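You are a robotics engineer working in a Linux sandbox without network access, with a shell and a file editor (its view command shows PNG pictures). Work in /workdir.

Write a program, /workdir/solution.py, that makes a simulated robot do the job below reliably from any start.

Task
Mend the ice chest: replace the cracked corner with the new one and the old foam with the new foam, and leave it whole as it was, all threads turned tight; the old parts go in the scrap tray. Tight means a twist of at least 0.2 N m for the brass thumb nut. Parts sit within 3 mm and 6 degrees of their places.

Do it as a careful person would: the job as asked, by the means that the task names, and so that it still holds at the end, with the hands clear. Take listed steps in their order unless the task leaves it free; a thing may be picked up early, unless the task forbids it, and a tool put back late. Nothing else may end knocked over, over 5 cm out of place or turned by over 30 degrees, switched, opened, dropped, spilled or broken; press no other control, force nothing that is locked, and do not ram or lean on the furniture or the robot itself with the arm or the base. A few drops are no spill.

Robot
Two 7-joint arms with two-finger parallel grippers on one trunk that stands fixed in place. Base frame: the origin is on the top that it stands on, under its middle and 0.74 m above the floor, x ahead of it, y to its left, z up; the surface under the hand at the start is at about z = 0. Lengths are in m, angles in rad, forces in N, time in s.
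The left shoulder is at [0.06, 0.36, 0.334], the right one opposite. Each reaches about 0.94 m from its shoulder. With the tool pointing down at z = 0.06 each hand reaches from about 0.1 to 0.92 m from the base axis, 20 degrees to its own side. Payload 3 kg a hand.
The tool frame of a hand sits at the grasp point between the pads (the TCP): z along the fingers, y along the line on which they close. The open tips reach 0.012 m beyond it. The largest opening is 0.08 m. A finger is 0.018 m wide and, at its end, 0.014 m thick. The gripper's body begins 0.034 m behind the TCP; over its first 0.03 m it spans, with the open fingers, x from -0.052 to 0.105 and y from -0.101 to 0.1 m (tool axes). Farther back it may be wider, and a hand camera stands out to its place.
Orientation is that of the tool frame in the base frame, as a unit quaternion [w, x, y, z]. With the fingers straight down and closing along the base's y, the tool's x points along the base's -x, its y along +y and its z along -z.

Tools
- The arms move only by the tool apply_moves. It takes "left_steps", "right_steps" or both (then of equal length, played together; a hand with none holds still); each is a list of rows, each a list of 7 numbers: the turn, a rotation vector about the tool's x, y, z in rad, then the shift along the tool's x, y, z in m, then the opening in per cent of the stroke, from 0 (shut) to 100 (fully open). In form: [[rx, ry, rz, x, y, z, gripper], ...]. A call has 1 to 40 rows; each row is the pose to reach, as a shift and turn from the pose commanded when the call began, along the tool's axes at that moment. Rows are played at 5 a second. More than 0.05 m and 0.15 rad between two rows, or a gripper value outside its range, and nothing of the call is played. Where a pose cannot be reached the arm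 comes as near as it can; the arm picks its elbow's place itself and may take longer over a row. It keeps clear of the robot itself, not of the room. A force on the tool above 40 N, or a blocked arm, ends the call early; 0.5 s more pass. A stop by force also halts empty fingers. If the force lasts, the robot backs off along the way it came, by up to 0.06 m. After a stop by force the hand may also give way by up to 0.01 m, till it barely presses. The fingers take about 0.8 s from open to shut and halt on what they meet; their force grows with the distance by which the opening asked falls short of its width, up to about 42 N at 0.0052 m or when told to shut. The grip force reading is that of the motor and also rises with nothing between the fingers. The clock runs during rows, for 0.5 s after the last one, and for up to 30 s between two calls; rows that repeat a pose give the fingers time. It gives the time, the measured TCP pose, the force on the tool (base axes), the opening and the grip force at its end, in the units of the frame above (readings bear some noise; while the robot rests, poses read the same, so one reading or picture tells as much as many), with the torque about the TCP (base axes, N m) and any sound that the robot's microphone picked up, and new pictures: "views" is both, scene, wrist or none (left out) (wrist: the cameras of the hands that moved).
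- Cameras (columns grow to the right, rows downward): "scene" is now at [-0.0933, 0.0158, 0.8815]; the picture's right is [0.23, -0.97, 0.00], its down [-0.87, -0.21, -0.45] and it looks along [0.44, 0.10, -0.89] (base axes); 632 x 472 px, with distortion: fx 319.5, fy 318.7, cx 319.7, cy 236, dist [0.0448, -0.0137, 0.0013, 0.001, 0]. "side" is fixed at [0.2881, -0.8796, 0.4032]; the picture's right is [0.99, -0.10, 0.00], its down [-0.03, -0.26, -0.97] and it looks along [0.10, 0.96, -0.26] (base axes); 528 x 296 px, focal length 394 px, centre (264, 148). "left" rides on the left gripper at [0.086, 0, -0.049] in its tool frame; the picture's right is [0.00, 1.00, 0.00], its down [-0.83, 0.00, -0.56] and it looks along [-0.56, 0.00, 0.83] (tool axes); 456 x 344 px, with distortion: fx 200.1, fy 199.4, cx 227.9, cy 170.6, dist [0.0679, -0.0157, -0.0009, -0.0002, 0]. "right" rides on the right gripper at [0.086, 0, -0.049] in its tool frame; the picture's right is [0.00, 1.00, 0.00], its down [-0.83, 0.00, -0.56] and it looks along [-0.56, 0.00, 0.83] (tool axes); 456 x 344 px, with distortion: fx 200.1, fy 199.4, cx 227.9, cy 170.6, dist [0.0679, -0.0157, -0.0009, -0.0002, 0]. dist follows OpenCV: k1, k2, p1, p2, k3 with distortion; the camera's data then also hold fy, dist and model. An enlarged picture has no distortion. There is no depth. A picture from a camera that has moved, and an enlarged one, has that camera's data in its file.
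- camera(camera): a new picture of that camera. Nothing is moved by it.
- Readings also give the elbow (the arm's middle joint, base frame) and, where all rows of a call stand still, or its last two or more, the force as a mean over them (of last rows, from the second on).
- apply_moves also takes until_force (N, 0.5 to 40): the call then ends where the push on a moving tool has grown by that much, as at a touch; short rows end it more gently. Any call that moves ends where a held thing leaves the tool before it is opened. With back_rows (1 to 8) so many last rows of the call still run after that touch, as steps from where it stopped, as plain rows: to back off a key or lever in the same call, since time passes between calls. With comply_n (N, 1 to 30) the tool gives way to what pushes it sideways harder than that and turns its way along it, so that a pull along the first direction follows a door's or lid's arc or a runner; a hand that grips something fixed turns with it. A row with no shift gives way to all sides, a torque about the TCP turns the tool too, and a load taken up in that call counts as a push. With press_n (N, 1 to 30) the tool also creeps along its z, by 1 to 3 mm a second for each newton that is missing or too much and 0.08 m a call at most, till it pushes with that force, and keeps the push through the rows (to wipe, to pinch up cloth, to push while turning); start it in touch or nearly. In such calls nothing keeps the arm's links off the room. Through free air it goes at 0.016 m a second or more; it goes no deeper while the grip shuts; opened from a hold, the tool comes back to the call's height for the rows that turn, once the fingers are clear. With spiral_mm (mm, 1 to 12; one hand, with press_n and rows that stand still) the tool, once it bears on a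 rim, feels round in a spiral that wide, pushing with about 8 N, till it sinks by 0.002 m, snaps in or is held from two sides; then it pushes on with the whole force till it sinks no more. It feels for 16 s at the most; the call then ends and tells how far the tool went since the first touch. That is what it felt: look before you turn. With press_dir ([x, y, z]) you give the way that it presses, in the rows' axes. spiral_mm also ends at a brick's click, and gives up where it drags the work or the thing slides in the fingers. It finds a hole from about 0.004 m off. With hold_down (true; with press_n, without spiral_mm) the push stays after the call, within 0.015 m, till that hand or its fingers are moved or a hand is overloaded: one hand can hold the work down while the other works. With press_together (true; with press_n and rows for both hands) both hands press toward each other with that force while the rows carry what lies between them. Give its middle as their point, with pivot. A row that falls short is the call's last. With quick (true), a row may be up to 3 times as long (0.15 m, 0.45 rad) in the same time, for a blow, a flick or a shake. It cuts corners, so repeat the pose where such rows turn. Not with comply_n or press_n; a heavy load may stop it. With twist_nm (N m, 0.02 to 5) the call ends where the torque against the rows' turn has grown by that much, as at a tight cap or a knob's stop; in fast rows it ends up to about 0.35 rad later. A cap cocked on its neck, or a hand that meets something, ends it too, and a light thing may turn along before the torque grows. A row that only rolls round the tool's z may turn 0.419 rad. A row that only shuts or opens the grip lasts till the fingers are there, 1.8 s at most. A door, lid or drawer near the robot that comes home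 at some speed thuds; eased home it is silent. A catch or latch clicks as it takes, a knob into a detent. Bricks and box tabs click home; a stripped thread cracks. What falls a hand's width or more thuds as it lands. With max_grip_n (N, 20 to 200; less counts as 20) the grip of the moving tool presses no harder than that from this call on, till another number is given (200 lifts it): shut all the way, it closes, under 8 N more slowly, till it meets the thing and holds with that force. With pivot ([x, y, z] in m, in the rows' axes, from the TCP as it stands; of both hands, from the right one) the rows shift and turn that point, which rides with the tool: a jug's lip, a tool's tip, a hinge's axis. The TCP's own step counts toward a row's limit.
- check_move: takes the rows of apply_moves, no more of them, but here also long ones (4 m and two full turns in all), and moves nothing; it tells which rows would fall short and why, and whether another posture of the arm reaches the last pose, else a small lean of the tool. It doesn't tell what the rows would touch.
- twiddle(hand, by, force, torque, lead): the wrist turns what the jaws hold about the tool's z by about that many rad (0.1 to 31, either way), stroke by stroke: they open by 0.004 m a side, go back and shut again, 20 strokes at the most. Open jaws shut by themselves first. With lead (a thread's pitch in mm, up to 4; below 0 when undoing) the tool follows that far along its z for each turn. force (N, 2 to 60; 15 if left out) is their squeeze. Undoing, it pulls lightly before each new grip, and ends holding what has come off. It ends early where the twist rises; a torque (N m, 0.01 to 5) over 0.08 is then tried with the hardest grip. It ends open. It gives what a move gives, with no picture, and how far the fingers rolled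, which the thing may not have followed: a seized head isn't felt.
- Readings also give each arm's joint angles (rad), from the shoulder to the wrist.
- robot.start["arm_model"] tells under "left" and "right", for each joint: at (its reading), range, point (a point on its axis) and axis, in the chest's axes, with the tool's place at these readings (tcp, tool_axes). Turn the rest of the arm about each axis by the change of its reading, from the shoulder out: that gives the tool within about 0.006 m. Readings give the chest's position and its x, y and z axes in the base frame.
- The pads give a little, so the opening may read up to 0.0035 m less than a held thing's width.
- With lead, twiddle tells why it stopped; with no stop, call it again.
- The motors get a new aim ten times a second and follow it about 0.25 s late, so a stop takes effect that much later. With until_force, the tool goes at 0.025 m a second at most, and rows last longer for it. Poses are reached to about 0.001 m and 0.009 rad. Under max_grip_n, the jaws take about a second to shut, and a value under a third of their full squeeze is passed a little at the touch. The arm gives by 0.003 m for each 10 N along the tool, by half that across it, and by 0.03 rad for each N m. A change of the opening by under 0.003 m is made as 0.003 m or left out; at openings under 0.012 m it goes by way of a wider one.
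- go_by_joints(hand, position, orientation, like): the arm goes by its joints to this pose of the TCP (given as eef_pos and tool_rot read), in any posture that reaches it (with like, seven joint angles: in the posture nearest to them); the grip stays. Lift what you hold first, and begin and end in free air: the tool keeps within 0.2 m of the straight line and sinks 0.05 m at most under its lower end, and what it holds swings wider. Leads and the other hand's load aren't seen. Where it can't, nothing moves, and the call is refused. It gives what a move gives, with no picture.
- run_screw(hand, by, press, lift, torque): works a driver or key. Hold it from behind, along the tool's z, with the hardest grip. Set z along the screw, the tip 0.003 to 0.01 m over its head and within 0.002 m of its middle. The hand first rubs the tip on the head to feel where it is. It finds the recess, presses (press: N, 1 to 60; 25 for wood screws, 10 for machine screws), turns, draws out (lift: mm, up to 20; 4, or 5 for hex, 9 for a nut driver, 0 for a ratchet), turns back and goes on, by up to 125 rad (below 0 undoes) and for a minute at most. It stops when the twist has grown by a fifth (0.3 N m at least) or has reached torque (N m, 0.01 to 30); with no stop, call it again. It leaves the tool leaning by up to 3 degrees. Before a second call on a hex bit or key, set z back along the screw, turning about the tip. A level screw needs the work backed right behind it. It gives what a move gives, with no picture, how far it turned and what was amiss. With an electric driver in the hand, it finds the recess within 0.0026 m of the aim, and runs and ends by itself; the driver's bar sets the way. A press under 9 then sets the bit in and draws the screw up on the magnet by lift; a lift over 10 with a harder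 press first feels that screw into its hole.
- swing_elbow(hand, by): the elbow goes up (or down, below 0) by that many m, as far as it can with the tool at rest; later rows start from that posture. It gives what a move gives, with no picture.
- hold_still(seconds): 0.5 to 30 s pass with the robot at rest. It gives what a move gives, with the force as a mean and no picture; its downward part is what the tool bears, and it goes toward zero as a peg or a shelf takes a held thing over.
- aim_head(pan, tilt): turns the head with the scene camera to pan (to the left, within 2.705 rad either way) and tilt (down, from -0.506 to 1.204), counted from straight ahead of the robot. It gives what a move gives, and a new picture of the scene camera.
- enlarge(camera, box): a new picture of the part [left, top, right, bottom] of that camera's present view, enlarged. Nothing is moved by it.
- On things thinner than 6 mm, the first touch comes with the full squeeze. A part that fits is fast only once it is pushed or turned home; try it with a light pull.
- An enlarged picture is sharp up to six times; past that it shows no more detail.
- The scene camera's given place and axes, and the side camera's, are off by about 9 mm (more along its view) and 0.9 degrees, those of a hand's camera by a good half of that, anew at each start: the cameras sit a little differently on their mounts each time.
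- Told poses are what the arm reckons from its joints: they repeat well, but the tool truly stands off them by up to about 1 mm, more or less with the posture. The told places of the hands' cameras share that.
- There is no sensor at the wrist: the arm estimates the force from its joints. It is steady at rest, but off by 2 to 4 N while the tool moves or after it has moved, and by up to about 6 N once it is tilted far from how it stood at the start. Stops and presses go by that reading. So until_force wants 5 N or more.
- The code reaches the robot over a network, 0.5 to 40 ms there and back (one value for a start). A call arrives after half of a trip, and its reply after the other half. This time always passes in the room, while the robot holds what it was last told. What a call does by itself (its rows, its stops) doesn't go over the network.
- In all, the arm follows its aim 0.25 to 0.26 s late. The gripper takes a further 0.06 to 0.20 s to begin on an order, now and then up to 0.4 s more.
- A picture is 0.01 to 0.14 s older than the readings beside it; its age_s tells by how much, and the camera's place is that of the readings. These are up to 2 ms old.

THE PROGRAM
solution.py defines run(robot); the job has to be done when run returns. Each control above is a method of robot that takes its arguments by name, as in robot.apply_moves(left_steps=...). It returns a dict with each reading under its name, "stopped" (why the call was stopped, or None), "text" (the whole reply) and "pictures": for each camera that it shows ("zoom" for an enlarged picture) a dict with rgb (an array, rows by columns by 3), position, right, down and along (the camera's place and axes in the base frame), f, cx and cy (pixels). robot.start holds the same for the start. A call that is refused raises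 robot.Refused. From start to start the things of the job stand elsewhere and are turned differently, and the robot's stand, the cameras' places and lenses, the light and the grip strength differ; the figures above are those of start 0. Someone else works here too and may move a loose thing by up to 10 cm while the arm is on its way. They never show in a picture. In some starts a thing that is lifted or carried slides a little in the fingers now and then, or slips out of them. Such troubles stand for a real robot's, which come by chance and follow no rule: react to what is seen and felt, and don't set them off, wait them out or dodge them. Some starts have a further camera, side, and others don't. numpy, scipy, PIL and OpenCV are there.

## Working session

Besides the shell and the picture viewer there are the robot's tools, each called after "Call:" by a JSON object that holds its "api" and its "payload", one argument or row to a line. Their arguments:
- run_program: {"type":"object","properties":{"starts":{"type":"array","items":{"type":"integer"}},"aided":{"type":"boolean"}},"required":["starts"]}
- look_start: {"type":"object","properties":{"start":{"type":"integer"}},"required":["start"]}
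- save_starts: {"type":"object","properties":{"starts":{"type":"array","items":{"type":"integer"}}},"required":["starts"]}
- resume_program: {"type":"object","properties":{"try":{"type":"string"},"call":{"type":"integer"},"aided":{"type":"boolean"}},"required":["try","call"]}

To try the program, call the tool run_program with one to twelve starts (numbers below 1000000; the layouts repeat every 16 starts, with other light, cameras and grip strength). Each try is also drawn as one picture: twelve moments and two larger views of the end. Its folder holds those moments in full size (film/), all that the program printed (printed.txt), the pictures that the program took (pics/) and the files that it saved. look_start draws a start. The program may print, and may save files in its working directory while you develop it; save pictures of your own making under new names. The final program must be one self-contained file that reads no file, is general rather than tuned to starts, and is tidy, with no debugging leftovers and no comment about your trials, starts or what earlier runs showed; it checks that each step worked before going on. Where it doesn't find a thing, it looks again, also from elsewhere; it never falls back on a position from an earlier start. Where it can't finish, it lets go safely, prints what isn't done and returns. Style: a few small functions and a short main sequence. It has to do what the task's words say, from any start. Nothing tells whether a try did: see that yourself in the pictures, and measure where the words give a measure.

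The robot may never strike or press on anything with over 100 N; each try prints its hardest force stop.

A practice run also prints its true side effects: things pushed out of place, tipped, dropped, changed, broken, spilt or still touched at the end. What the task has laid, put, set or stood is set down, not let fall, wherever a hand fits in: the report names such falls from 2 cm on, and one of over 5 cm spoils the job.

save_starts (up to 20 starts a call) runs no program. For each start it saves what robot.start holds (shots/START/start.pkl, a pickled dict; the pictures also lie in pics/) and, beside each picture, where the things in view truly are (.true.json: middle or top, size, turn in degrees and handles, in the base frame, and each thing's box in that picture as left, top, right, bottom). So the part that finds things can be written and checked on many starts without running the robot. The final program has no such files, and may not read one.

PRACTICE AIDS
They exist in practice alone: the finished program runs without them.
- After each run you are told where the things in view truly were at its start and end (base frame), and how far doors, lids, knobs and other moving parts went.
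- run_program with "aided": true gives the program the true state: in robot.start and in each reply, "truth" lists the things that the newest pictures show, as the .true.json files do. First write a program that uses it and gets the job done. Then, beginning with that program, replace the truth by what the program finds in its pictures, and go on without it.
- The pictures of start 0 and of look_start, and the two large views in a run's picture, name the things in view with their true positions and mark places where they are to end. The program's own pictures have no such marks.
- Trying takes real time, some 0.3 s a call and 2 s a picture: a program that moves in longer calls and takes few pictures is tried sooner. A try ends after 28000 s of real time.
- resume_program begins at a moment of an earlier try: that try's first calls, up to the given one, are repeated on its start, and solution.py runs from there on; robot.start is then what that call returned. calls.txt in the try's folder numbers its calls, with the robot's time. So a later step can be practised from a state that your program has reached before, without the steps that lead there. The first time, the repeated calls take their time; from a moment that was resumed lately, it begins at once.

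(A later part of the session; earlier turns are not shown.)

```bash
cd /workdir && ls && ls runs | tail -20 && wc -l src/*.py && cat dev/lg.sh && cat dev/mk.sh
```

```text
dev
mont.py
pics
runs
shots
solution.py
src
start0
010_start167
011_start160
011_start161
011_start162
011_start167
011_start168
011_start173
012_start162
013_start176
013_start177
013_start178
013_start179
013_start180
013_start181
013_start182
013_start183
013_start184
013_start185
013_start186
013_start187
  184 src/a_geometry.py
   53 src/b_shapes.py
  209 src/c_vision.py
  182 src/d_hand.py
  565 src/e_job.py
 1193 total
#!/bin/bash
# lg.sh RUN_START [from-time] [to-time]: the log without the routine lines (V=1 keeps the views, T=1 the truth)
awk -v a=${2:-0} -v b=${3:-1e9} '{if(/^\[/) t=substr($0,2,6)+0; if(t>=a&&t<=b) print}' /workdir/runs/$1/log.txt | grep -v -E "^.{8} next_move @" | ( [ -n "$V" ] && cat || grep -v -E '^.{8} +v[0-9]+ ' ) | ( [ -n "$T" ] && cat || grep -v -E '^.{8} +truth ' ) | sed -E "s/stopped in row/row/; s/; the commanded pose[^[]*/ /; s/right_//g; s/ \(right hand\)//; s/the force on the tool changed by as much as was asked/FORCE/; s/'//g; s/ \[\]//; s/ \{\}//; s/  +/ /g" | cut -c1-${W:-170}
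#!/bin/bash
# mk.sh [extra dev files]: build solution.py with the debug wrapper;  mk.sh final: the clean file
cd /workdir
cat src/a_* src/b_* src/c_* src/d_* src/e_* > dev/core.py
if [ "$1" = final ]; then cp dev/core.py solution.py; else cat dev/core.py dev/debug.py "$@" > solution.py; fi
python -c "import ast;ast.parse(open('solution.py').read())"
```

```bash
cd /workdir && cat src/e_job.py
```

```text
# ---------------------------------------------------------------- things

class Thing:
    """Something on the bench: how it looks, the credit from which a match counts, and its pose as last seen."""

    slacks = [FLAT, SEEMING]

    def __init__(self, name, shape, colour, sure):
        self.name, self.shape, self.colour, self.sure = name, shape, colour, sure
        self.rests, self.perches, self.pose = [np.eye(4)], [], None

    @property
    def middle(self):
        return carry(self.pose, self.shape.middle)


class Part(Thing):
    """A thing that is carried. Its grips are tool poses in its frame, its perches the poses in the chest's frame
    at which the chest catches it, and its downs the directions on which it may lie."""

    slacks = [FLAT, ASKEW]

    def __init__(self, name, shape, colour, grips, perches, downs):
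        super().__init__(name, shape, colour, 0.66)
        self.grips, self.perches, self.soft = np.array(grips), perches, shape is FOAM
        self.rests = [shape.resting(lying(*down)) for down in [(0, 0, -1)] + downs]

    def opening(self, grip):
        """How far the jaws open to go round the part at a grip."""
        x, y, z = carry(inv(grip), self.shape.edges[:, :3]).T
        return min(2 * abs(y[(abs(x) < 0.02) & (z < 0.014)]).max(initial=0) + 0.013, 0.08)

    def loose_grips(self):
        """Grips from any side, which need not sit square on the part but will do to fetch it from a tight spot."""
        top, (x, y, _) = carry(self.pose, self.shape.pieces[0])[:, 2].max(), carry(self.pose, self.shape.heart)
        bites = [inv(self.pose) @ shift(x, y, top - depth) @ yaw @ shift(x=aside) @ turn(y=tilt) @ DOWN
                 for yaw in turns(24) for depth in (0.002, 0.009, 0.02) for tilt in (-0.6, -0.3, 0, 0.4, 0.8)
                 for aside in (0, np.sign(tilt or -1) * np.median(self.shape.size) / 3)]
        return [bite @ shift(z=-0.006) for bite in bites if self.shape.gap(bite[None, :3, 3]) < 0]


def all_round(height, radii):
    """Grips on both pairs of a part's sides, from every direction round the line on which the pads close."""
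    return [quarter @ shift(radii[0] * np.sin(a), 0, height + (radii[1] + 0.012 * abs(np.sin(a))) * np.cos(a))
            @ turn(y=a) @ DOWN for quarter in turns(4) for a in np.arange(24) * np.pi / 12]


def make_nut():
    grips = [twelfth @ shift(z=0.0145) @ DOWN for twelfth in turns(12)]
    perches = [seat @ shift(z=z) for seat in NUT_SEATS for z in (THREAD, 0)]
    return Part('thumb nut', NUT, (150, 110, 40), grips, perches, [(1, 0, 0)])


def make_bar():
    grips = [half @ shift(x, 0, 0.0135) @ DOWN for half in turns(2) for x in (-0.028, 0.028)]
    return Part('clamp bar', BAR, (170, 160, 150), grips, [BAR_SEAT], [(0, 1, 0)])


def make_foam(name, colour):
    return Part(name, FOAM, colour, all_round(0.028, (0.013, 0.0212)), [FOAM_SEAT], [(1, 0, 0)])


def make_corner(name, colour):
    downs = [(-0.27, 0.27, -0.92), (0, -1, 0), (1, 0, 0), (-0.9, -0.43, 0), (0.43, 0.9, 0), (0, 0, 1)]
    part = Part(name, CORNER, colour, all_round(0.0125, (0.017, 0.0065)), [CORNER_SEAT], downs)
    part.rests.append(shift(z=0.013) @ part.rests[0])  # on a post of the stand
    return part


class Place:
    """Where a part is to go: its seats in the frame of a base, the offsets by which it gets to one of them,
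    how near it has to end, along the base's axes and in angle, and what speaks against each seat."""

    def __init__(self, base, seats, entry=((0, 0, 0.025),), slop=0.0025, angle=0.09, drawbacks=0):
        self.base, self.seats, self.entry = base, np.array(seats), entry
        self.slop, self.angle, self.drawbacks = np.array(slop), angle, drawbacks

    @property
    def frame(self):
        return np.eye(4) if self.base is None else self.base.pose

    def holds(self, part):
        pose = inv(self.frame) @ part.pose
        return any((abs(carry(pose, part.shape.middle) - carry(seat, part.shape.middle)) < self.slop).all()
                   and near(pose, seat, 1, self.angle) for seat in self.seats)


# ---------------------------------------------------------------- finding

BENCH_TOP = np.array([(x, y, 0) for x in (0.0, 0.62) for y in (-0.5, 0.55)])


def chest_seen(shape, rough, view, radius):
    """The pose, near the rough one, that the chest seems to have in a view whose camera may be off; or None."""
    rests = [turn(z=heading(rough) + yaw) for yaw in (-0.06, 0, 0.06)]
    poses = [fit(shape, pose, [view], SEEMING, 0.01) for pose in search(shape, rests, view, rough[:3, 3], radius)[:2]]
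    return likeliest(((support(shape, pose, view)[0], pose) for pose in poses), 0.62)[1]


def hand_eye(shape, rough, views, seen):
    """Corrects the camera in views that each show the chest at a pose of their own, till they agree. Gives the
    pose on which they agree, or None."""
    misses = np.concatenate([((rough - pose) @ BAR_SEAT)[:3, 3] for pose in seen])
    levers = np.vstack([np.hstack([view.pose[:3, :3], -np.eye(3)[:, :2]]) for view in views])
    offsets = np.linalg.lstsq(levers, misses, rcond=0.05)[0]
    pose = shift(*offsets[3:]) @ rough
    for view in views:
        view.pose = view.pose @ shift(*offsets[:3])
    for reach in (0.008, 0.003):
        pose = fit(shape, pose, views, FLAT, reach, mount=[0.005] * 3 + [0.01] * 3)
    return pose if min(support(shape, pose, view)[0] for view in views) > 0.6 else None


class Scene:
    """The robot's hands and head, and what it knows of the bench."""

    def __init__(self, robot):
        self.left, self.right, self.head = Hand(robot, 'left'), Hand(robot, 'right'), Head(robot)
        self.hand = self.right  # the one at work
        self.chest = Thing('ice chest', CHEST, (190, 180, 165), 0.6)
        self.tray, self.stand = Thing('scrap tray', TRAY, (122, 52, 43), 0.5), Thing('stand', STAND, (52, 52, 48), 0.5)
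        self.nuts, self.bar = [make_nut(), make_nut()], make_bar()
        self.old_corner = make_corner('cracked corner', (165, 145, 100))
        self.new_corner = make_corner('new corner', (205, 195, 180))
        self.old_foam, self.new_foam = make_foam('old foam', (110, 80, 45)), make_foam('new foam', (220, 190, 105))
        self.parts = [*self.nuts, self.bar, self.old_corner, self.old_foam, self.new_foam, self.new_corner]
        self.chest.pose = np.eye(4)
        for part, seat in zip(self.parts, [*NUT_SEATS, BAR_SEAT, CORNER_SEAT, FOAM_SEAT]):
            part.pose = seat
        self.furniture = [(BENCH, np.eye(4))] + [(ARM_FOOT, shift(*hand.shoulder)) for hand in (self.left, self.right)]

    def riders(self):
        """The parts that lie on the chest or sit in it."""
        return [part for part in self.parts if part.pose is not None and part.pose[2, 3] > 0.1]

    def others(self, thing):
        """The (shape, pose) pairs of all things whose place is known, but for this one."""
        own = [thing] + self.riders() * (thing is self.chest)
        return [(other.shape, other.pose) for other in [self.chest, self.tray, self.stand, *self.parts]
                if other not in own and other.pose is not None] + [(BODY, self.chest.pose)] * (thing is not self.chest)

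    def level(self, point):
        """The height of the surface on which a part would lie under that point."""
        for shape, pose, height in ((BODY, self.chest.pose, DECK), (TRAY, self.tray.pose, 0.004)):
            if pose is not None and shape.gap(carry(inv(pose), [[point[0], point[1], 0.002]]))[0] < 0:
                return height
        return 0.0

    def model(self, thing):
        """The shape to look for; that of the chest includes its riders."""
        if thing is not self.chest:
            return thing.shape
        return joined([(CHEST, np.eye(4))] + [(part.shape, inv(thing.pose) @ part.pose) for part in self.riders()])

    def note(self, thing, pose):
        """Takes down the thing's pose, if there is one, and tells whether there is."""
        if pose is not None:
            for part in self.riders() * (thing is self.chest):
                part.pose = pose @ inv(thing.pose) @ part.pose
            thing.pose = pose
        return pose is not None

    def match(self, thing, guesses, view):
        """The credit and the pose of the best match near one of the guesses that lies in no other solid."""
        shape, best = self.model(thing), (0.0, None)
        solids = self.furniture + [solid for solid in self.others(thing) if solid[0] in (CHEST, BODY, shape)]
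        for guess, (rank, slack) in itertools.product(guesses, enumerate(thing.slacks)):
            pose = fit(shape, guess, [view], slack, max(0.006, shape.size.max() / 25))
            merit = credit(shape, pose, view, thing.colour) - 0.07 * rank
            if merit > best[0] and all(kind.gap(carry(inv(where) @ pose, [shape.heart])) > -0.004
                                       for kind, where in solids):
                best = merit, view.levelled(pose, shape.middle) if slack is SEEMING else pose
        return best

    def confirm(self, thing, camera, pose):
        """Looks whether the thing is at about that pose."""
        region = around(carry(pose, thing.shape.middle), thing.shape.size.max() / 2 + 0.012)
        merit, pose = self.match(thing, [pose], camera.look(region, self.others(thing)))
        return merit > thing.sure and self.note(thing, pose)

    def leads(self, thing, camera, hint):
        """Places worth a close look, with their level and radius: the hint, and where the thing's colour shows."""
        region, size = BENCH_TOP if hint is None else around(hint, 0.25), thing.shape.size
        if hint is not None:
            yield hint, hint[2], 0.11
        wide = camera.look(region, self.others(thing))
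        for ray in blobs(wide, thing.colour, np.median(size) / wide.grain(region.mean(0)))[:8]:
            level = self.level(wide.flatten(ray, DECK)) if isinstance(thing, Part) else 0.0
            place = wide.flatten(ray, level + thing.shape.corners[:, 2].max() * 0.8)
            if (abs(place - BENCH_TOP.mean(0)) < np.ptp(BENCH_TOP, axis=0) / 2 + 0.03)[:2].all():
                yield place, level, 0.015 + size.max() / 4

    def follow(self, thing, camera, place, level, radius):
        """The best match for the thing within the radius of a place."""
        view = camera.look(around(place, radius + thing.shape.size.max() / 2), self.others(thing))
        rests = [shift(z=level) @ yaw @ rest for rest in thing.rests for yaw in turns(48)]
        return self.match(thing, search(self.model(thing), rests, view, place, radius)[:2], view)

    def spot(self, thing, camera, hint=None):
        """Searches for the thing with a camera, from where that is."""
        matches = (self.follow(thing, camera, *lead) for lead in self.leads(thing, camera, hint))
        return (any(self.confirm(thing, camera, self.chest.pose @ perch) for perch in thing.perches)
                or self.note(thing, likeliest(matches, thing.sure)[1]))

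    def peer(self, place):
        """Takes the working hand's camera over a place, on the side away from the chest, if it can."""
        hand = self.bring_out(self.hand)
        poses = [hand.over(place, 0.33, roll) for roll in (0, -1.2, 1.2, -2.4, 2.4)]
        poses.sort(key=lambda pose: -np.linalg.norm((pose @ hand.mount - self.chest.pose)[:2, 3]))
        pose = next((pose for pose in poses if hand.reaches(high(hand.pose), pose)), None)
        return pose is not None and hand.travel(pose)

    def outlooks(self, last):
        """Cameras and hints for a search: round the last place, then with the head, then all over the bench."""
        places = [np.array([x, y, 0]) for x in (0.14, 0.33, 0.52) for y in (-0.3, -0.1, 0.1, 0.3, 0.48)]
        if last is not None:
            places.sort(key=lambda place: np.linalg.norm(place - last))
            yield self.hand, last
            yield from ((self.hand, place) for place in [last] + places[:3] if self.peer(place))
        self.stow(self.left, self.right)
        yield self.head, None
        yield from ((self.hand, place) for place in places if self.peer(place))

    def find(self, thing, last=None):
        """Searches for a thing; a part that was lost over the chest may have moved with it."""
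        if last is not None:
            last = np.array([last[0], last[1], self.level(last) if isinstance(thing, Part) else 0])
        if isinstance(thing, Part):
            thing.pose, before = None, self.chest.pose
            if last is not None and last[2] == DECK:
                self.sight(self.chest)
                last = carry(self.chest.pose @ inv(before), last)
        if not any(self.spot(thing, camera, hint) for camera, hint in self.outlooks(last)):
            raise Trouble(f'the {thing.name} cannot be found')

    def sight(self, thing):
        """Brings a thing's pose up to date, and tells whether the working hand saw it where it should be."""
        if self.confirm(thing, self.hand, thing.pose):
            return True
        self.find(thing, thing.middle)
        return False

    def calibrate(self, hand):
        """Finds how the hand's camera sits on its mount, and where the chest is, from views all round."""
        shape, views, seen = self.model(self.chest), [], []
        for roll, ahead, aside, height in ((-1.8, 0, 0, 0.34), (-1.8, 0, 0.05, TRAVEL), (0, 0, -0.06, TRAVEL),
                                           (1.8, 0.04, 0, TRAVEL)):
            middle = (self.chest.pose @ BAR_SEAT)[:3, 3]
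            pose = hand.over(carry(hand.over(middle, height, roll), (ahead, aside, 0)), height, roll)
            if hand.reaches(high(hand.pose), pose) and hand.travel(pose):
                view = hand.look(around(middle, 0.07 if views else 0.12), self.others(self.chest))
                found = chest_seen(shape, self.chest.pose, view, 0.04 if views else 0.11)
                if found is not None:
                    views.append(view), seen.append(found)
                    self.note(self.chest, view.levelled(found, shape.middle))
                elif not views:
                    return
        pose = hand_eye(shape, self.chest.pose, views, seen) if len(views) > 2 else None
        if self.note(self.chest, pose):
            hand.correction, hand.calibrated = inv(views[0].told) @ views[0].pose, True

    def stow(self, *hands):
        for hand in hands:
            if not hand.stowed:
                hand.swing(2.4 * hand.sign)

    def bring_out(self, hand):
        """Makes this the working hand, with the other out of its way."""
        self.stow(self.left if hand is self.right else self.right)
        if hand.stowed:
            hand.swing(-0.8 * hand.sign)
        self.hand = hand
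        return hand

    def survey(self):
        """Finds everything with the head, then the chest exactly with the right hand."""
        loose = [self.tray, self.stand, self.new_foam, self.new_corner]
        for _ in range(3):
            self.find(self.chest)
            for thing in loose:
                self.spot(thing, self.head)
            rough = self.chest.pose
            self.calibrate(self.bring_out(self.right))
            if self.right.calibrated:
                break
        else:
            raise Trouble('the ice chest cannot be made out from near by')
        error, eye = shift(*(self.chest.pose - rough)[:3, 3]), camera_pose(self.head.lens)
        if not near(error, np.eye(4), 0.035):
            error = np.eye(4)
        self.head.correction = inv(eye) @ error @ eye
        for thing in loose:
            if thing.pose is not None:
                thing.pose = error @ thing.pose
        for thing in loose:
            if thing.pose is None and thing is not self.stand:
                self.find(thing)
        self.furniture.append((LEAFLET, shift(*self.tray.pose[:2, 3])))


# ---------------------------------------------------------------- planning

CHANCE = np.random.default_rng(0)


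def hand_fits(scene, hand, part, pose, grip):
    """Whether the hand has room round the part at that pose, on its way in, and to close on the part alone."""
    solids, opening = scene.furniture + scene.others(part), part.opening(grip)
    return (all(hand.clears(pose @ grip @ shift(z=back), opening, solids + [(part.shape, pose)]) for back in (0, -0.03))
            and hand.clears(pose @ grip, opening - 0.014, solids))


def seat_costs(scene, part, place):
    """What speaks against each of the place's seats: its own drawback, a long way, and parts that lie there."""
    goals = place.frame @ place.seats
    costs = place.drawbacks + np.linalg.norm((goals - part.pose)[:, :3, 3], axis=1)
    parts = [(shape, pose) for shape, pose in scene.others(part) if shape in (NUT, BAR, FOAM, CORNER)]
    if place.base is not None:
        costs += [20 * any(part.shape.meets(shape, inv(goal) @ pose, 0.008) for shape, pose in parts) for goal in goals]
    return costs


def ways(scene, hand, part, grips, place):
    """The costs, grips and seats with which the hand has room to get the part to the place, the easiest first."""
    strains = hand.strain(part.pose @ np.reshape(grips, (-1, 4, 4))) + [30 * part.opening(grip) for grip in grips]
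    takes = (k for k in np.argsort(strains) if strains[k] < np.inf and hand_fits(scene, hand, part, part.pose, grips[k]))
    takes, goals, extra = list(itertools.islice(takes, 24)), place.frame @ place.seats, seat_costs(scene, part, place)
    costs = np.array([strains[k] + hand.strain(goals @ grips[k]) + extra for k in takes])
    for index in np.argsort(costs, axis=None)[:np.isfinite(costs).sum()]:
        grip, seat = grips[takes[index // len(goals)]], place.seats[index % len(goals)]
        if hand_fits(scene, hand, part, place.frame @ seat, grip):
            yield costs.flat[index], grip, seat


def plan(scene, hands, part, grips, place):
    """The easiest of the hands, grips and seats that get the part to the place, or None."""
    options = [(hand, list(itertools.islice(ways(scene, hand, part, grips, place), 40))) for hand in hands]
    options = [(hand, found) for hand, found in options if found]
    for hand, found in sorted(options, key=lambda option: option[1][0][0] + 2 * (option[0] is not scene.right)):
        scene.bring_out(hand)
        for _, grip, seat in found:
            source, target = part.pose @ grip, place.frame @ seat @ grip
            if hand.reaches(high(hand.pose), high(standoff(source)), source @ shift(z=-0.03), source, high(source),
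                            high(target), target):
                return hand, grip, seat
    return None


def can_right(scene, part, pose):
    """Whether a hand has room to grip the part at that pose while leaning toward its top, as it must to right it."""
    grips = part.grips[(lean(pose @ part.grips @ DOWN) < 0.6) & (lean(part.grips @ DOWN) < lean(pose) - 0.42)]
    return any(hand.strain(pose @ grip) < np.inf and hand_fits(scene, hand, part, pose, grip)
               for hand in (scene.right, scene.left) for grip in grips)


def open_bench(scene, part):
    """A place on the bench where there is room to grip a part anew. It is set down there as near to upright as
    may be, and settles by itself; spots and headings are picked by chance, so that a second go differs."""
    spots = np.column_stack([CHANCE.uniform((0.13, -0.28), (0.54, 0.48), (400, 2)), np.zeros(400)])
    room = np.min([shape.gap(carry(inv(pose), spots)) - 0.05 * (shape is BODY)
                   for shape, pose in scene.furniture[1:] + scene.others(part)], axis=0).clip(None, 0.1)
    tips = [turn(*axis * np.radians(angle)) for axis in np.eye(3)[:2] for angle in (*range(-165, 181, 15), -22, 22)]
    rests = [part.shape.resting(tip) for tip in tips + [lying(*-part.pose[2, :3])] if lean(tip) < lean(part.pose) + 0.1]
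    seats, drawbacks = [], []
    for k in np.flatnonzero(room > min(0.055, room.max() - 0.01))[:14]:
        for yaw, rest in itertools.product(turn(z=CHANCE.uniform(0, 1)) @ turns(6), rests):
            seat, tilt = shift(*spots[k]) @ yaw @ rest, lean(rest)
            promise = abs(tilt - np.pi / 2) < 0.1 and can_right(scene, part, seat)
            seats.append(seat)
            drawbacks.append(3 * tilt + 5 * np.searchsorted([0.45, 2.0], tilt) - 4 * promise - 25 * room[k])
    return Place(None, seats, slop=0.02, drawbacks=np.array(drawbacks))


def next_move(scene, part, place):
    """Where the part goes next, to the place or else to the open bench, and with which hand, grip and seat."""
    for stop in (lambda: place, lambda: open_bench(scene, part)):
        stop = stop()
        for grips in [part.grips] + [part.loose_grips()] * bool(stop.slop.min() >= 0.01):
            way = plan(scene, (scene.right, scene.left), part, grips, stop)
            if way:
                return stop, *way
    raise Trouble(f'no hand gets at the {part.name}')


def low_way(scene, hand, part, goal):
    """Tool poses that take the held part to the goal, each no higher than it has to be."""
    solids = [(BENCH, shift(z=0.045))] + scene.furniture[1:] + scene.others(part)
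    poses, heights = [hand.pose] + hand.path([goal], 0.02, 0.11), []
    for pose in poses:
        lifts = (shift(z=lift) @ pose for lift in np.arange(0, 0.3, 0.01))
        heights.append(next((up for up in lifts if hand.clears(up, hand.width, solids, 0.012)), high(pose))[2, 3])
    return [shift(z=max(heights[max(k - 1, 0):k + 2]) - pose[2, 3]) @ pose for k, pose in enumerate(poses)] + [goal]


# ---------------------------------------------------------------- handling

def reach_round(scene, hand, part, grip):
    """Brings the open fingers round the part. Fails, with the part's pose up to date, if it lies otherwise."""
    planned, hand.opening = part.pose, part.opening(grip)
    hand.travel(standoff(planned @ grip))
    scene.sight(part)
    if not near(part.pose, planned, 0.015, 0.15) or not hand_fits(scene, hand, part, part.pose, grip):
        return False
    target = part.pose @ grip
    if hand.travel(target @ shift(z=-0.03)) and hand.go(target, step=0.005, until_force=TOUCH):
        return True
    hand.go(hand.pose @ shift(z=-0.03))
    return False


def take(scene, hand, part, grip):
    """Grips the part, unscrews it if it is a nut on a stud, and tells whether it is held."""
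    if not reach_round(scene, hand, part, grip):
        return False
    hand.jaws(0, 20 if part.soft else 200)
    held = hand.holding
    if held and part in scene.nuts and any(on_stud(scene, seat).holds(part) for seat in NUT_SEATS):
        held = any('come off' in hand.twiddle(by=-31, force=40, lead=-1) for _ in range(6))
    if held:
        part.pose, hand.load = None, [(part.shape, inv(grip))]
    else:
        hand.let_go(part.opening(grip))
    return held


def grip_seen(hand, part, grip):
    """The grip as the hand's camera shows it, or the given one if the picture does not tell."""
    hand.load, size = [], part.shape.size
    view = hand.look(around(carry(hand.pose @ inv(grip), part.shape.middle), size.max() / 2 + 0.015), [])
    squash = np.diag([1, hand.width / size[1] if part.soft else 1, 1, 1])
    guesses = (hand.pose @ shift(z=slide) @ turn(y=swing) @ squash @ inv(grip)
               for slide in (0, 0.008) for swing in (0, -0.25, 0.25))
    poses = (fit(part.shape, guess, [view], IN_HAND, 0.006, hand.pose[:3, :3]) for guess in guesses)
    pose = likeliest(((credit(part.shape, pose, view, part.colour), pose) for pose in poses), part.sure)[1]
    if pose is not None:
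        grip = grip @ squash @ inv(grip) @ inv(pose) @ hand.pose
    hand.load = [(part.shape, inv(grip))]
    return grip


def lower(hand, place, seat, grip):
    """Takes the held part in to its seat, and tells whether it got there before it met anything."""
    for offset in (*place.entry, (0, 0, -0.0005)):
        if not hand.go(place.frame @ shift(*offset) @ seat @ grip, step=0.005, until_force=TOUCH):
            break
    return near(hand.pose, place.frame @ seat @ grip, place.slop.min())


def put(scene, hand, part, grip, place, seat):
    """Carries the held part to a seat of the place, or back if it does not go in, and lets go there.
    Notes where the part then lies, wherever that is."""
    source, opening = hand.pose, part.opening(grip)
    for _ in range(4):
        arrived = hand.go(*low_way(scene, hand, part, place.frame @ shift(*place.entry[0]) @ seat @ grip))
        if not hand.holding:
            break
        grip = grip_seen(hand, part, grip)
        if arrived and (place.base is None or scene.sight(place.base)) and lower(hand, place, seat, grip):
            break
    else:
        hand.go(*low_way(scene, hand, part, shift(z=0.03) @ source))
        hand.go(source, step=0.005, until_force=TOUCH)
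    if hand.holding:
        part.pose = hand.pose @ inv(grip)
        hand.let_go(opening)
        scene.sight(part)
    else:
        hand.load = []
        scene.find(part, hand.pose[:3, 3])


def move(scene, part, place):
    """Brings the part to the place."""
    for _ in range(14):
        if place.holds(part):
            return
        stop, hand, grip, seat = next_move(scene, part, place)
        if not hand.calibrated:
            scene.calibrate(hand)
        if take(scene, hand, part, grip):
            put(scene, hand, part, grip, stop, seat)
    raise Trouble(f'the {part.name} does not get to its place')


def on_stud(scene, seat):
    """The place of a nut that rests on a stud's tip or is screwed on to it."""
    seats = [seat @ shift(z=THREAD) @ yaw for yaw in turns(12)]
    return Place(scene.chest, seats, [(0, 0, 0.02), (0, 0, 0.005)], (0.004, 0.004, 0.009), 0.4)


def fasten(scene, nut, seat):
    """Sets the nut on its stud and turns it till it is tight on the bar."""
    hand, place = scene.right, on_stud(scene, seat)
    for _ in range(8):
        move(scene, nut, place)
        _, grip, _ = plan(scene, [hand], nut, nut.grips, place) or (None, None, None)
        if grip is not None and reach_round(scene, hand, nut, grip):
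            stop = hand.twiddle(by=31, force=40, lead=1, torque=0.35)
            nut.pose = shift(z=(hand.pose @ inv(grip) - nut.pose)[2, 3]) @ nut.pose
            hand.let_go(nut.opening(grip))
            scene.sight(scene.chest)
            scene.sight(nut)
            if stop and near(nut.pose, scene.chest.pose @ seat, 0.002):
                return
    raise Trouble(f'a {nut.name} does not get tight')


# ---------------------------------------------------------------- the job

def on_deck(scene, part, spots):
    """A place on the chest's upturned bottom where a part waits."""
    seats = [shift(x, y, DECK) @ yaw for x, y in spots
             for yaw in (turns(12) if part in scene.nuts else turns(4)[1::2])]
    return Place(scene.chest, seats, slop=0.01, angle=0.4)


def in_tray(scene, part):
    seats = [shift(x, 0, 0.004) @ yaw @ rest for x in (-0.05, 0.05) for yaw in turns(8) for rest in part.rests[:7]]
    return Place(scene.tray, seats, [(0, 0, 0.04)], (0.051, 0.05, 0.02), np.pi, lean(np.array(seats)) / 2)


def in_chest(scene, seats, drop, offset):
    """A place that a part enters from above, and for the first of the way (drop) outside the chest's corner."""
    entry = [(offset, -offset, drop[0]), (offset, -offset, drop[1]), (0, 0, drop[1])]
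    return Place(scene.chest, seats, entry)


def steps(scene):
    """The job: for each step its words, and the function and the arguments that do it."""
    nuts, bar = scene.nuts, scene.bar
    nut_spots = [(0.005, -0.03), (0.005, 0.03)]
    return [('take the first nut off', move, nuts[0], on_deck(scene, nuts[0], nut_spots)),
            ('take the second nut off', move, nuts[1], on_deck(scene, nuts[1], nut_spots)),
            ('take the bar off', move, bar, on_deck(scene, bar, [(-0.045, 0)])),
            ('scrap the cracked corner', move, scene.old_corner, in_tray(scene, scene.old_corner)),
            ('scrap the old foam', move, scene.old_foam, in_tray(scene, scene.old_foam)),
            ('fit the new foam', move, scene.new_foam,
             in_chest(scene, [FOAM_SEAT @ quarter for quarter in turns(4)], (0.045, 0.013), 0.002)),
            ('fit the new corner', move, scene.new_corner, in_chest(scene, [CORNER_SEAT], (0.052, 0.023), 0.003)),
            ('put the bar back', move, bar, in_chest(scene, [BAR_SEAT @ half for half in turns(2)], (0.03, 0.02), 0)),
            ('tighten the first nut', fasten, nuts[0], NUT_SEATS[0]),
            ('tighten the second nut', fasten, nuts[1], NUT_SEATS[1])]


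def withdraw(scene):
    """Sets down what the working hand may still hold, and takes it clear of the bench."""
    hand = scene.hand
    if hand.holding:
        hand.go(shift(z=0.013 - hand.pose[2, 3]) @ hand.pose, step=0.005, until_force=TOUCH)
        hand.let_go(hand.width + 0.025)
    scene.stow(hand)


def run(robot):
    scene = Scene(robot)
    todo = steps(scene)
    try:
        scene.survey()
        while todo:
            _, action, part, where = todo[0]
            action(scene, part, where)
            todo.pop(0)
    except (Trouble, robot.Refused) as trouble:
        print(f'Stopped: {trouble}. Not done:', '; '.join(step[0] for step in todo))
    withdraw(scene)
```

```bash
cd /workdir && cat src/a_geometry.py src/b_shapes.py
```

```text
"""Mend the ice chest: nuts and bar off, cracked corner and old foam to the scrap tray, new foam and
new corner in, bar and nuts back on and tight.

Every thing is found by matching its known shape to the edges in a picture. Lengths are in m, angles
in rad, and a pose is a 4 x 4 matrix in the base frame.
"""
import collections
import itertools

import cv2
import numpy as np
from scipy.optimize import least_squares
from scipy.spatial import ConvexHull
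from scipy.spatial.transform import Rotation


class Trouble(Exception):
    """A step cannot be finished."""


# ---------------------------------------------------------------- poses

def shift(x=0.0, y=0.0, z=0.0):
    pose = np.eye(4)
    pose[:3, 3] = x, y, z
    return pose


def turn(x=0.0, y=0.0, z=0.0):
    """The pose that turns by the rotation vector (x, y, z)."""
    pose = np.eye(4)
    pose[:3, :3] = Rotation.from_rotvec([x, y, z]).as_matrix()
    return pose


def turns(count):
    """So many poses, turned evenly round z."""
    return [turn(z=2 * np.pi * k / count) for k in range(count)]


def lying(*down):
    """The attitude in which that direction of a thing points down."""
    return turn(*Rotation.align_vectors([(0, 0, -1)], [down])[0].as_rotvec())


def inv(pose):
    return np.linalg.inv(pose)


def carry(pose, points):
    return np.asarray(points) @ pose[:3, :3].T + pose[:3, 3]


def rotvec(pose):
    return Rotation.from_matrix(pose[:3, :3]).as_rotvec()


def heading(pose):
    """How far a nearly upright pose is turned about the vertical."""
    return np.arctan2(pose[..., 1, 0] - pose[..., 0, 1], pose[..., 0, 0] + pose[..., 1, 1])


def near(a, b, distance, angle=np.pi):
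    """Whether two poses differ by no more than this."""
    return np.linalg.norm(a[:3, 3] - b[:3, 3]) <= distance and np.linalg.norm(rotvec(inv(a) @ b)) <= angle


def lean(pose):
    """How far a pose's z stands off the vertical."""
    return np.arccos(np.clip(pose[..., 2, 2], -1, 1))


def nudged(pose, step, axes):
    """The pose shifted by step[:3] and turned about its origin by step[3:], both along the given axes."""
    place = pose[:3, 3]
    return shift(*(place + axes @ step[:3])) @ turn(*(axes @ step[3:6])) @ shift(*-place) @ pose


DOWN = turn(y=np.pi)  # the tool with its fingers straight down


# ---------------------------------------------------------------- shapes

def block(xs, ys, zs, radius=0.0, bevel=(0.0, 0.0)):
    """Corners of a box with rounded upright edges (one radius or four) and bevels at bottom and top."""
    points = []
    levels = [(zs[0], bevel[0]), (zs[0] + bevel[0], 0), (zs[1] - bevel[1], 0), (zs[1], bevel[1])]
    for k, r in enumerate(np.broadcast_to(radius, 4)):
        side = np.array([(1, 1), (-1, 1), (-1, -1), (1, -1)][k])
        corner = np.array([xs[int(side[0] > 0)], ys[int(side[1] > 0)]])
        for (z, inset), angle in itertools.product(levels, np.linspace(k, k + 1, 6) * np.pi / 2):
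            arc = max(r - inset, 0) * np.array([np.cos(angle), np.sin(angle)])
            points.append([*(corner - side * max(r, inset) + arc), z])
    return np.array(points)


def disc(radius, zs, bevel=(0.0, 0.0)):
    return block((-radius, radius), (-radius, radius), zs, radius, bevel)


def cut(points, low=(-1, -1, -1), high=(1, 1, 1)):
    return np.clip(points, low, high)


def hole(x, z, radius, facing):
    """Edge samples round the mouth of a hole in a face that looks up (1) or down (-1)."""
    angles = np.arange(16) * np.pi / 8
    return [[x + radius * c, radius * s, z, -s, c, 0, 0, 0, facing, 0, 0, facing, radius * np.pi / 8, 1]
            for c, s in zip(np.cos(angles), np.sin(angles))]


def hull_edges(hull, spacing):
    """Samples along the edges of a hull: point, direction, both face normals, length, sharpness."""
    samples = []
    for face, corners in enumerate(hull.simplices):
        for k, other in enumerate(hull.neighbors[face]):
            one, two = hull.equations[face, :3], hull.equations[other, :3]
            if other > face and one @ two < 0.999:
                a, b = hull.points[np.delete(corners, k)]
                length = np.linalg.norm(b - a)
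                count = int(np.ceil(length / spacing))
                samples += [[*(a + (b - a) * (i + 0.5) / count), *((b - a) / length), *one, *two,
                             length / count, one @ two < 0.5] for i in range(count)]
    return samples


class Shape:
    """A solid made of convex pieces, with samples along the edges that a camera may see."""

    def __init__(self, pieces, holes=(), spacing=0.002):
        self.pieces, self.holes = list(pieces), list(holes)
        hulls = [ConvexHull(np.unique(piece.round(7), axis=0)) for piece in pieces]
        self.planes = [np.unique(hull.equations.round(6), axis=0) for hull in hulls]
        self.corners = np.vstack([hull.points[hull.vertices] for hull in hulls])
        self.middle, self.size = (self.corners.min(0) + self.corners.max(0)) / 2, np.ptp(self.corners, axis=0)
        self.heart = (self.pieces[0].min(0) + self.pieces[0].max(0)) / 2  # the middle of its main piece
        edges = np.array([sample for hull in hulls for sample in hull_edges(hull, spacing)])
        point, one, two = edges[:, :3], 4e-4 * edges[:, 6:9], 4e-4 * edges[:, 9:12]
        seam = (self.gap(point + one + two) > 0) & (
            (self.gap(point + one - two) < 0) | (self.gap(point - one + two) < 0))
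        self.edges = np.vstack([edges[~seam], np.reshape(holes, (-1, 14))])

    def gap(self, points):
        """Roughly how far the points lie outside the solid; negative inside."""
        return np.min([(points @ p[:, :3].T + p[:, 3]).max(1) for p in self.planes], axis=0)

    def meets(self, other, pose, margin):
        """Whether another solid, which has that pose in this one's frame, comes within the margin of it."""
        own = carry(inv(pose), self.edges[:, :3])
        if (abs(other.middle.clip(own.min(0), own.max(0)) - other.middle) > other.size / 2 + margin).any():
            return False
        return min(other.gap(own).min(), self.gap(carry(pose, other.corners)).min()) < margin

    def resting(self, attitude):
        """The pose in which the solid lies in that attitude on the level plane, with its middle over the origin."""
        x, y, _ = carry(attitude, self.middle)
        return shift(-x, -y, -carry(attitude, self.corners)[:, 2].min()) @ attitude

    def hides(self, points, eye):
        """Which of the points this solid hides from the eye."""
        hidden = np.zeros(len(points), bool)
        for p in self.planes:
            outside, rate = points @ p[:, :3].T + p[:, 3] + 2e-4, (eye - points) @ p[:, :3].T
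            crossing = -outside / np.where(rate == 0, 1e-12, rate)
            enters, leaves = np.where(rate < 0, crossing, 0).max(1), np.where(rate >= 0, crossing, 1).min(1)
            hidden |= np.maximum(enters, 0) < np.minimum(leaves, 1)
        return hidden

    def outline(self, pose, view):
        """Points, directions and lengths of the silhouette and the sharp edges that the view shows."""
        eye = carry(inv(pose), view.eye)
        sight = eye - self.edges[:, :3]
        one, two = ((self.edges[:, k:k + 3] * sight).sum(1) > 0 for k in (6, 9))
        edges = self.edges[(one != two) | (one & two & (self.edges[:, 13] > 0))]
        edges = edges[~self.hides(edges[:, :3], eye)]
        edges = edges[view.shows(carry(pose, edges[:, :3]))]
        return edges[:, :3], edges[:, 3:6], edges[:, 12]


def joined(placed):
    """One shape from (shape, pose) pairs."""
    return Shape([carry(pose, piece) for shape, pose in placed for piece in shape.pieces], spacing=0.003)


def corner_wall(zs):
    """The pieces of the rounded L-shaped wall that the pocket and the corner's skirt both have."""
    rims = [[(-0.0205, -0.0105 - r)] + [(0.0105 + r * np.sin(a), -0.0105 - r * np.cos(a))
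                                        for a in np.linspace(0, np.pi / 2, 4)] + [(0.0105 + r, 0.0205)]
            for r in (0.010, 0.014)]
    return [np.array([(*xy, z) for rim in rims for xy in rim[k:k + 2] for z in zs]) for k in range(5)]


# The chest's frame lies on the bench under its middle, with the broken corner at +x, -y.
DECK = 0.152  # height of the upturned bottom of the chest
STUDS = [shift(0.0439, -0.0611, DECK), shift(0.1061, 0.0011, DECK)]
NUT_SEATS = [stud @ shift(z=0.012) for stud in STUDS]
THREAD = 0.006  # how far above its seat a nut leaves the thread
BAR_SEAT = shift(0.075, -0.03, DECK + 0.003) @ turn(z=np.pi / 4)
CORNER_SEAT = shift(0.1105, -0.0655, DECK)
FOAM_SEAT = shift(0.1105, -0.0655, 0.116)

BAND = block((-0.135, 0.135), (-0.09, 0.09), (0.106, DECK), 0.014, (0, 0.0015))
FOOT = block((-0.024, 0.024), (-0.024, 0.024), (DECK, 0.178), 0.013, (0, 0.002))
CHEST = Shape([cut(BAND, high=(1, 1, 0.116)), cut(BAND, (-1, -1, 0.116), (0.09, 1, 1)),
               cut(BAND, (0.09, -0.045, 0.116))]
              + [carry(FOAM_SEAT, piece) for piece in corner_wall((0, 0.01))]
              + [FOOT + (0.1095 * x, 0.064 * y, 0) for x, y in ((1, 1), (-1, 1), (-1, -1))]
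              + [carry(stud, piece) for stud in STUDS
                 for piece in (disc(0.008, (0, 0.003)), disc(0.003, (0.003, 0.021), (0, 0.0013)))])
NUT = Shape([disc(0.012, (0, 0.012))], hole(0, 0.012, 0.004, 1) + hole(0, 0, 0.004, -1))
BAR = Shape([block((-0.055, 0.055), (-0.0078, 0.0078), (0, 0.009))],
            sum((hole(x, z, 0.004, up) for x in (-0.044, 0.044) for z, up in ((0, -1), (0.009, 1))), []))
FOAM = Shape([block((-0.02, 0.02), (-0.02, 0.02), (0, 0.056), 0.009, (0.003, 0.003))])
TONGUE = [(x, y, z) for x, half in ((0.02, 0.016), (0.0615, 0.0125)) for y in (-half, half) for z in (0, 0.003)]
CORNER = Shape([block((-0.0245, 0.0245), (-0.0245, 0.0245), (0, 0.025), (0, 0, 0, 0.014), (0, 0.001)),
                carry(turn(z=0.75 * np.pi), TONGUE)] + corner_wall((-0.026, 0)))
TRAY = Shape([block((-0.097, 0.097), (-0.0595, 0.0595), (0, 0.004), 0.007)]
             + [carry(half, wall) for half in turns(2) for wall in (
                 block((0.097, 0.1), (-0.056, 0.056), (0, 0.03)), block((-0.094, 0.094), (0.0595, 0.0625), (0, 0.03)))])
POST = block((-0.018, 0.018), (-0.018, 0.018), (0.004, 0.058), 0.008, (0, 0.002))
STAND = Shape([block((-0.097, 0.097), (-0.032, 0.032), (0, 0.004)), POST + (0.059, 0, 0), POST - (0.045, 0, 0)])
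BENCH = Shape([block((-1, 1), (-1, 1), (-0.5, 0))], spacing=1)
BODY = Shape([block((-0.137, 0.137), (-0.092, 0.092), (0, 0.106), 0.014),  # of the chest, with handles and latch
              block((-0.15, 0.15), (-0.044, 0.044), (0.055, 0.09)), block((-0.018, 0.018), (-0.1, 0), (0.015, 0.055))],
             spacing=0.01)
ARM_FOOT = Shape([disc(0.08, (0, 0.3))], spacing=0.05)
# The leaflet leans back behind the tray; its frame lies under the tray's middle, along the base's axes.
LEAFLET = Shape([np.array([(x, y, z) for x, z in ((0.075, 0), (0.27, 0), (0.27, 0.27)) for y in (-0.27, 0.27)])],
                spacing=0.1)
FINGER = Shape([block((-0.009, 0.009), (0, 0.014), (-0.01, 0.012)),
                np.vstack([block((-0.009, 0.009), (0.002, 0.015), (-0.01, -0.009)),
                           block((-0.011, 0.011), (0.012, 0.028), (-0.036, -0.026))])], spacing=0.004)
PALM = Shape([block((-0.053, 0.036), (-0.105, 0.105), (-0.16, -0.031)),
              block((0.036, 0.109), (-0.02, 0.02), (-0.1, -0.029))], spacing=0.015)
WRIST = Shape([block((-0.06, 0.16), (-0.09, 0.09), (-0.3, -0.15), 0.05)], spacing=0.03)  # x toward the shoulder
```

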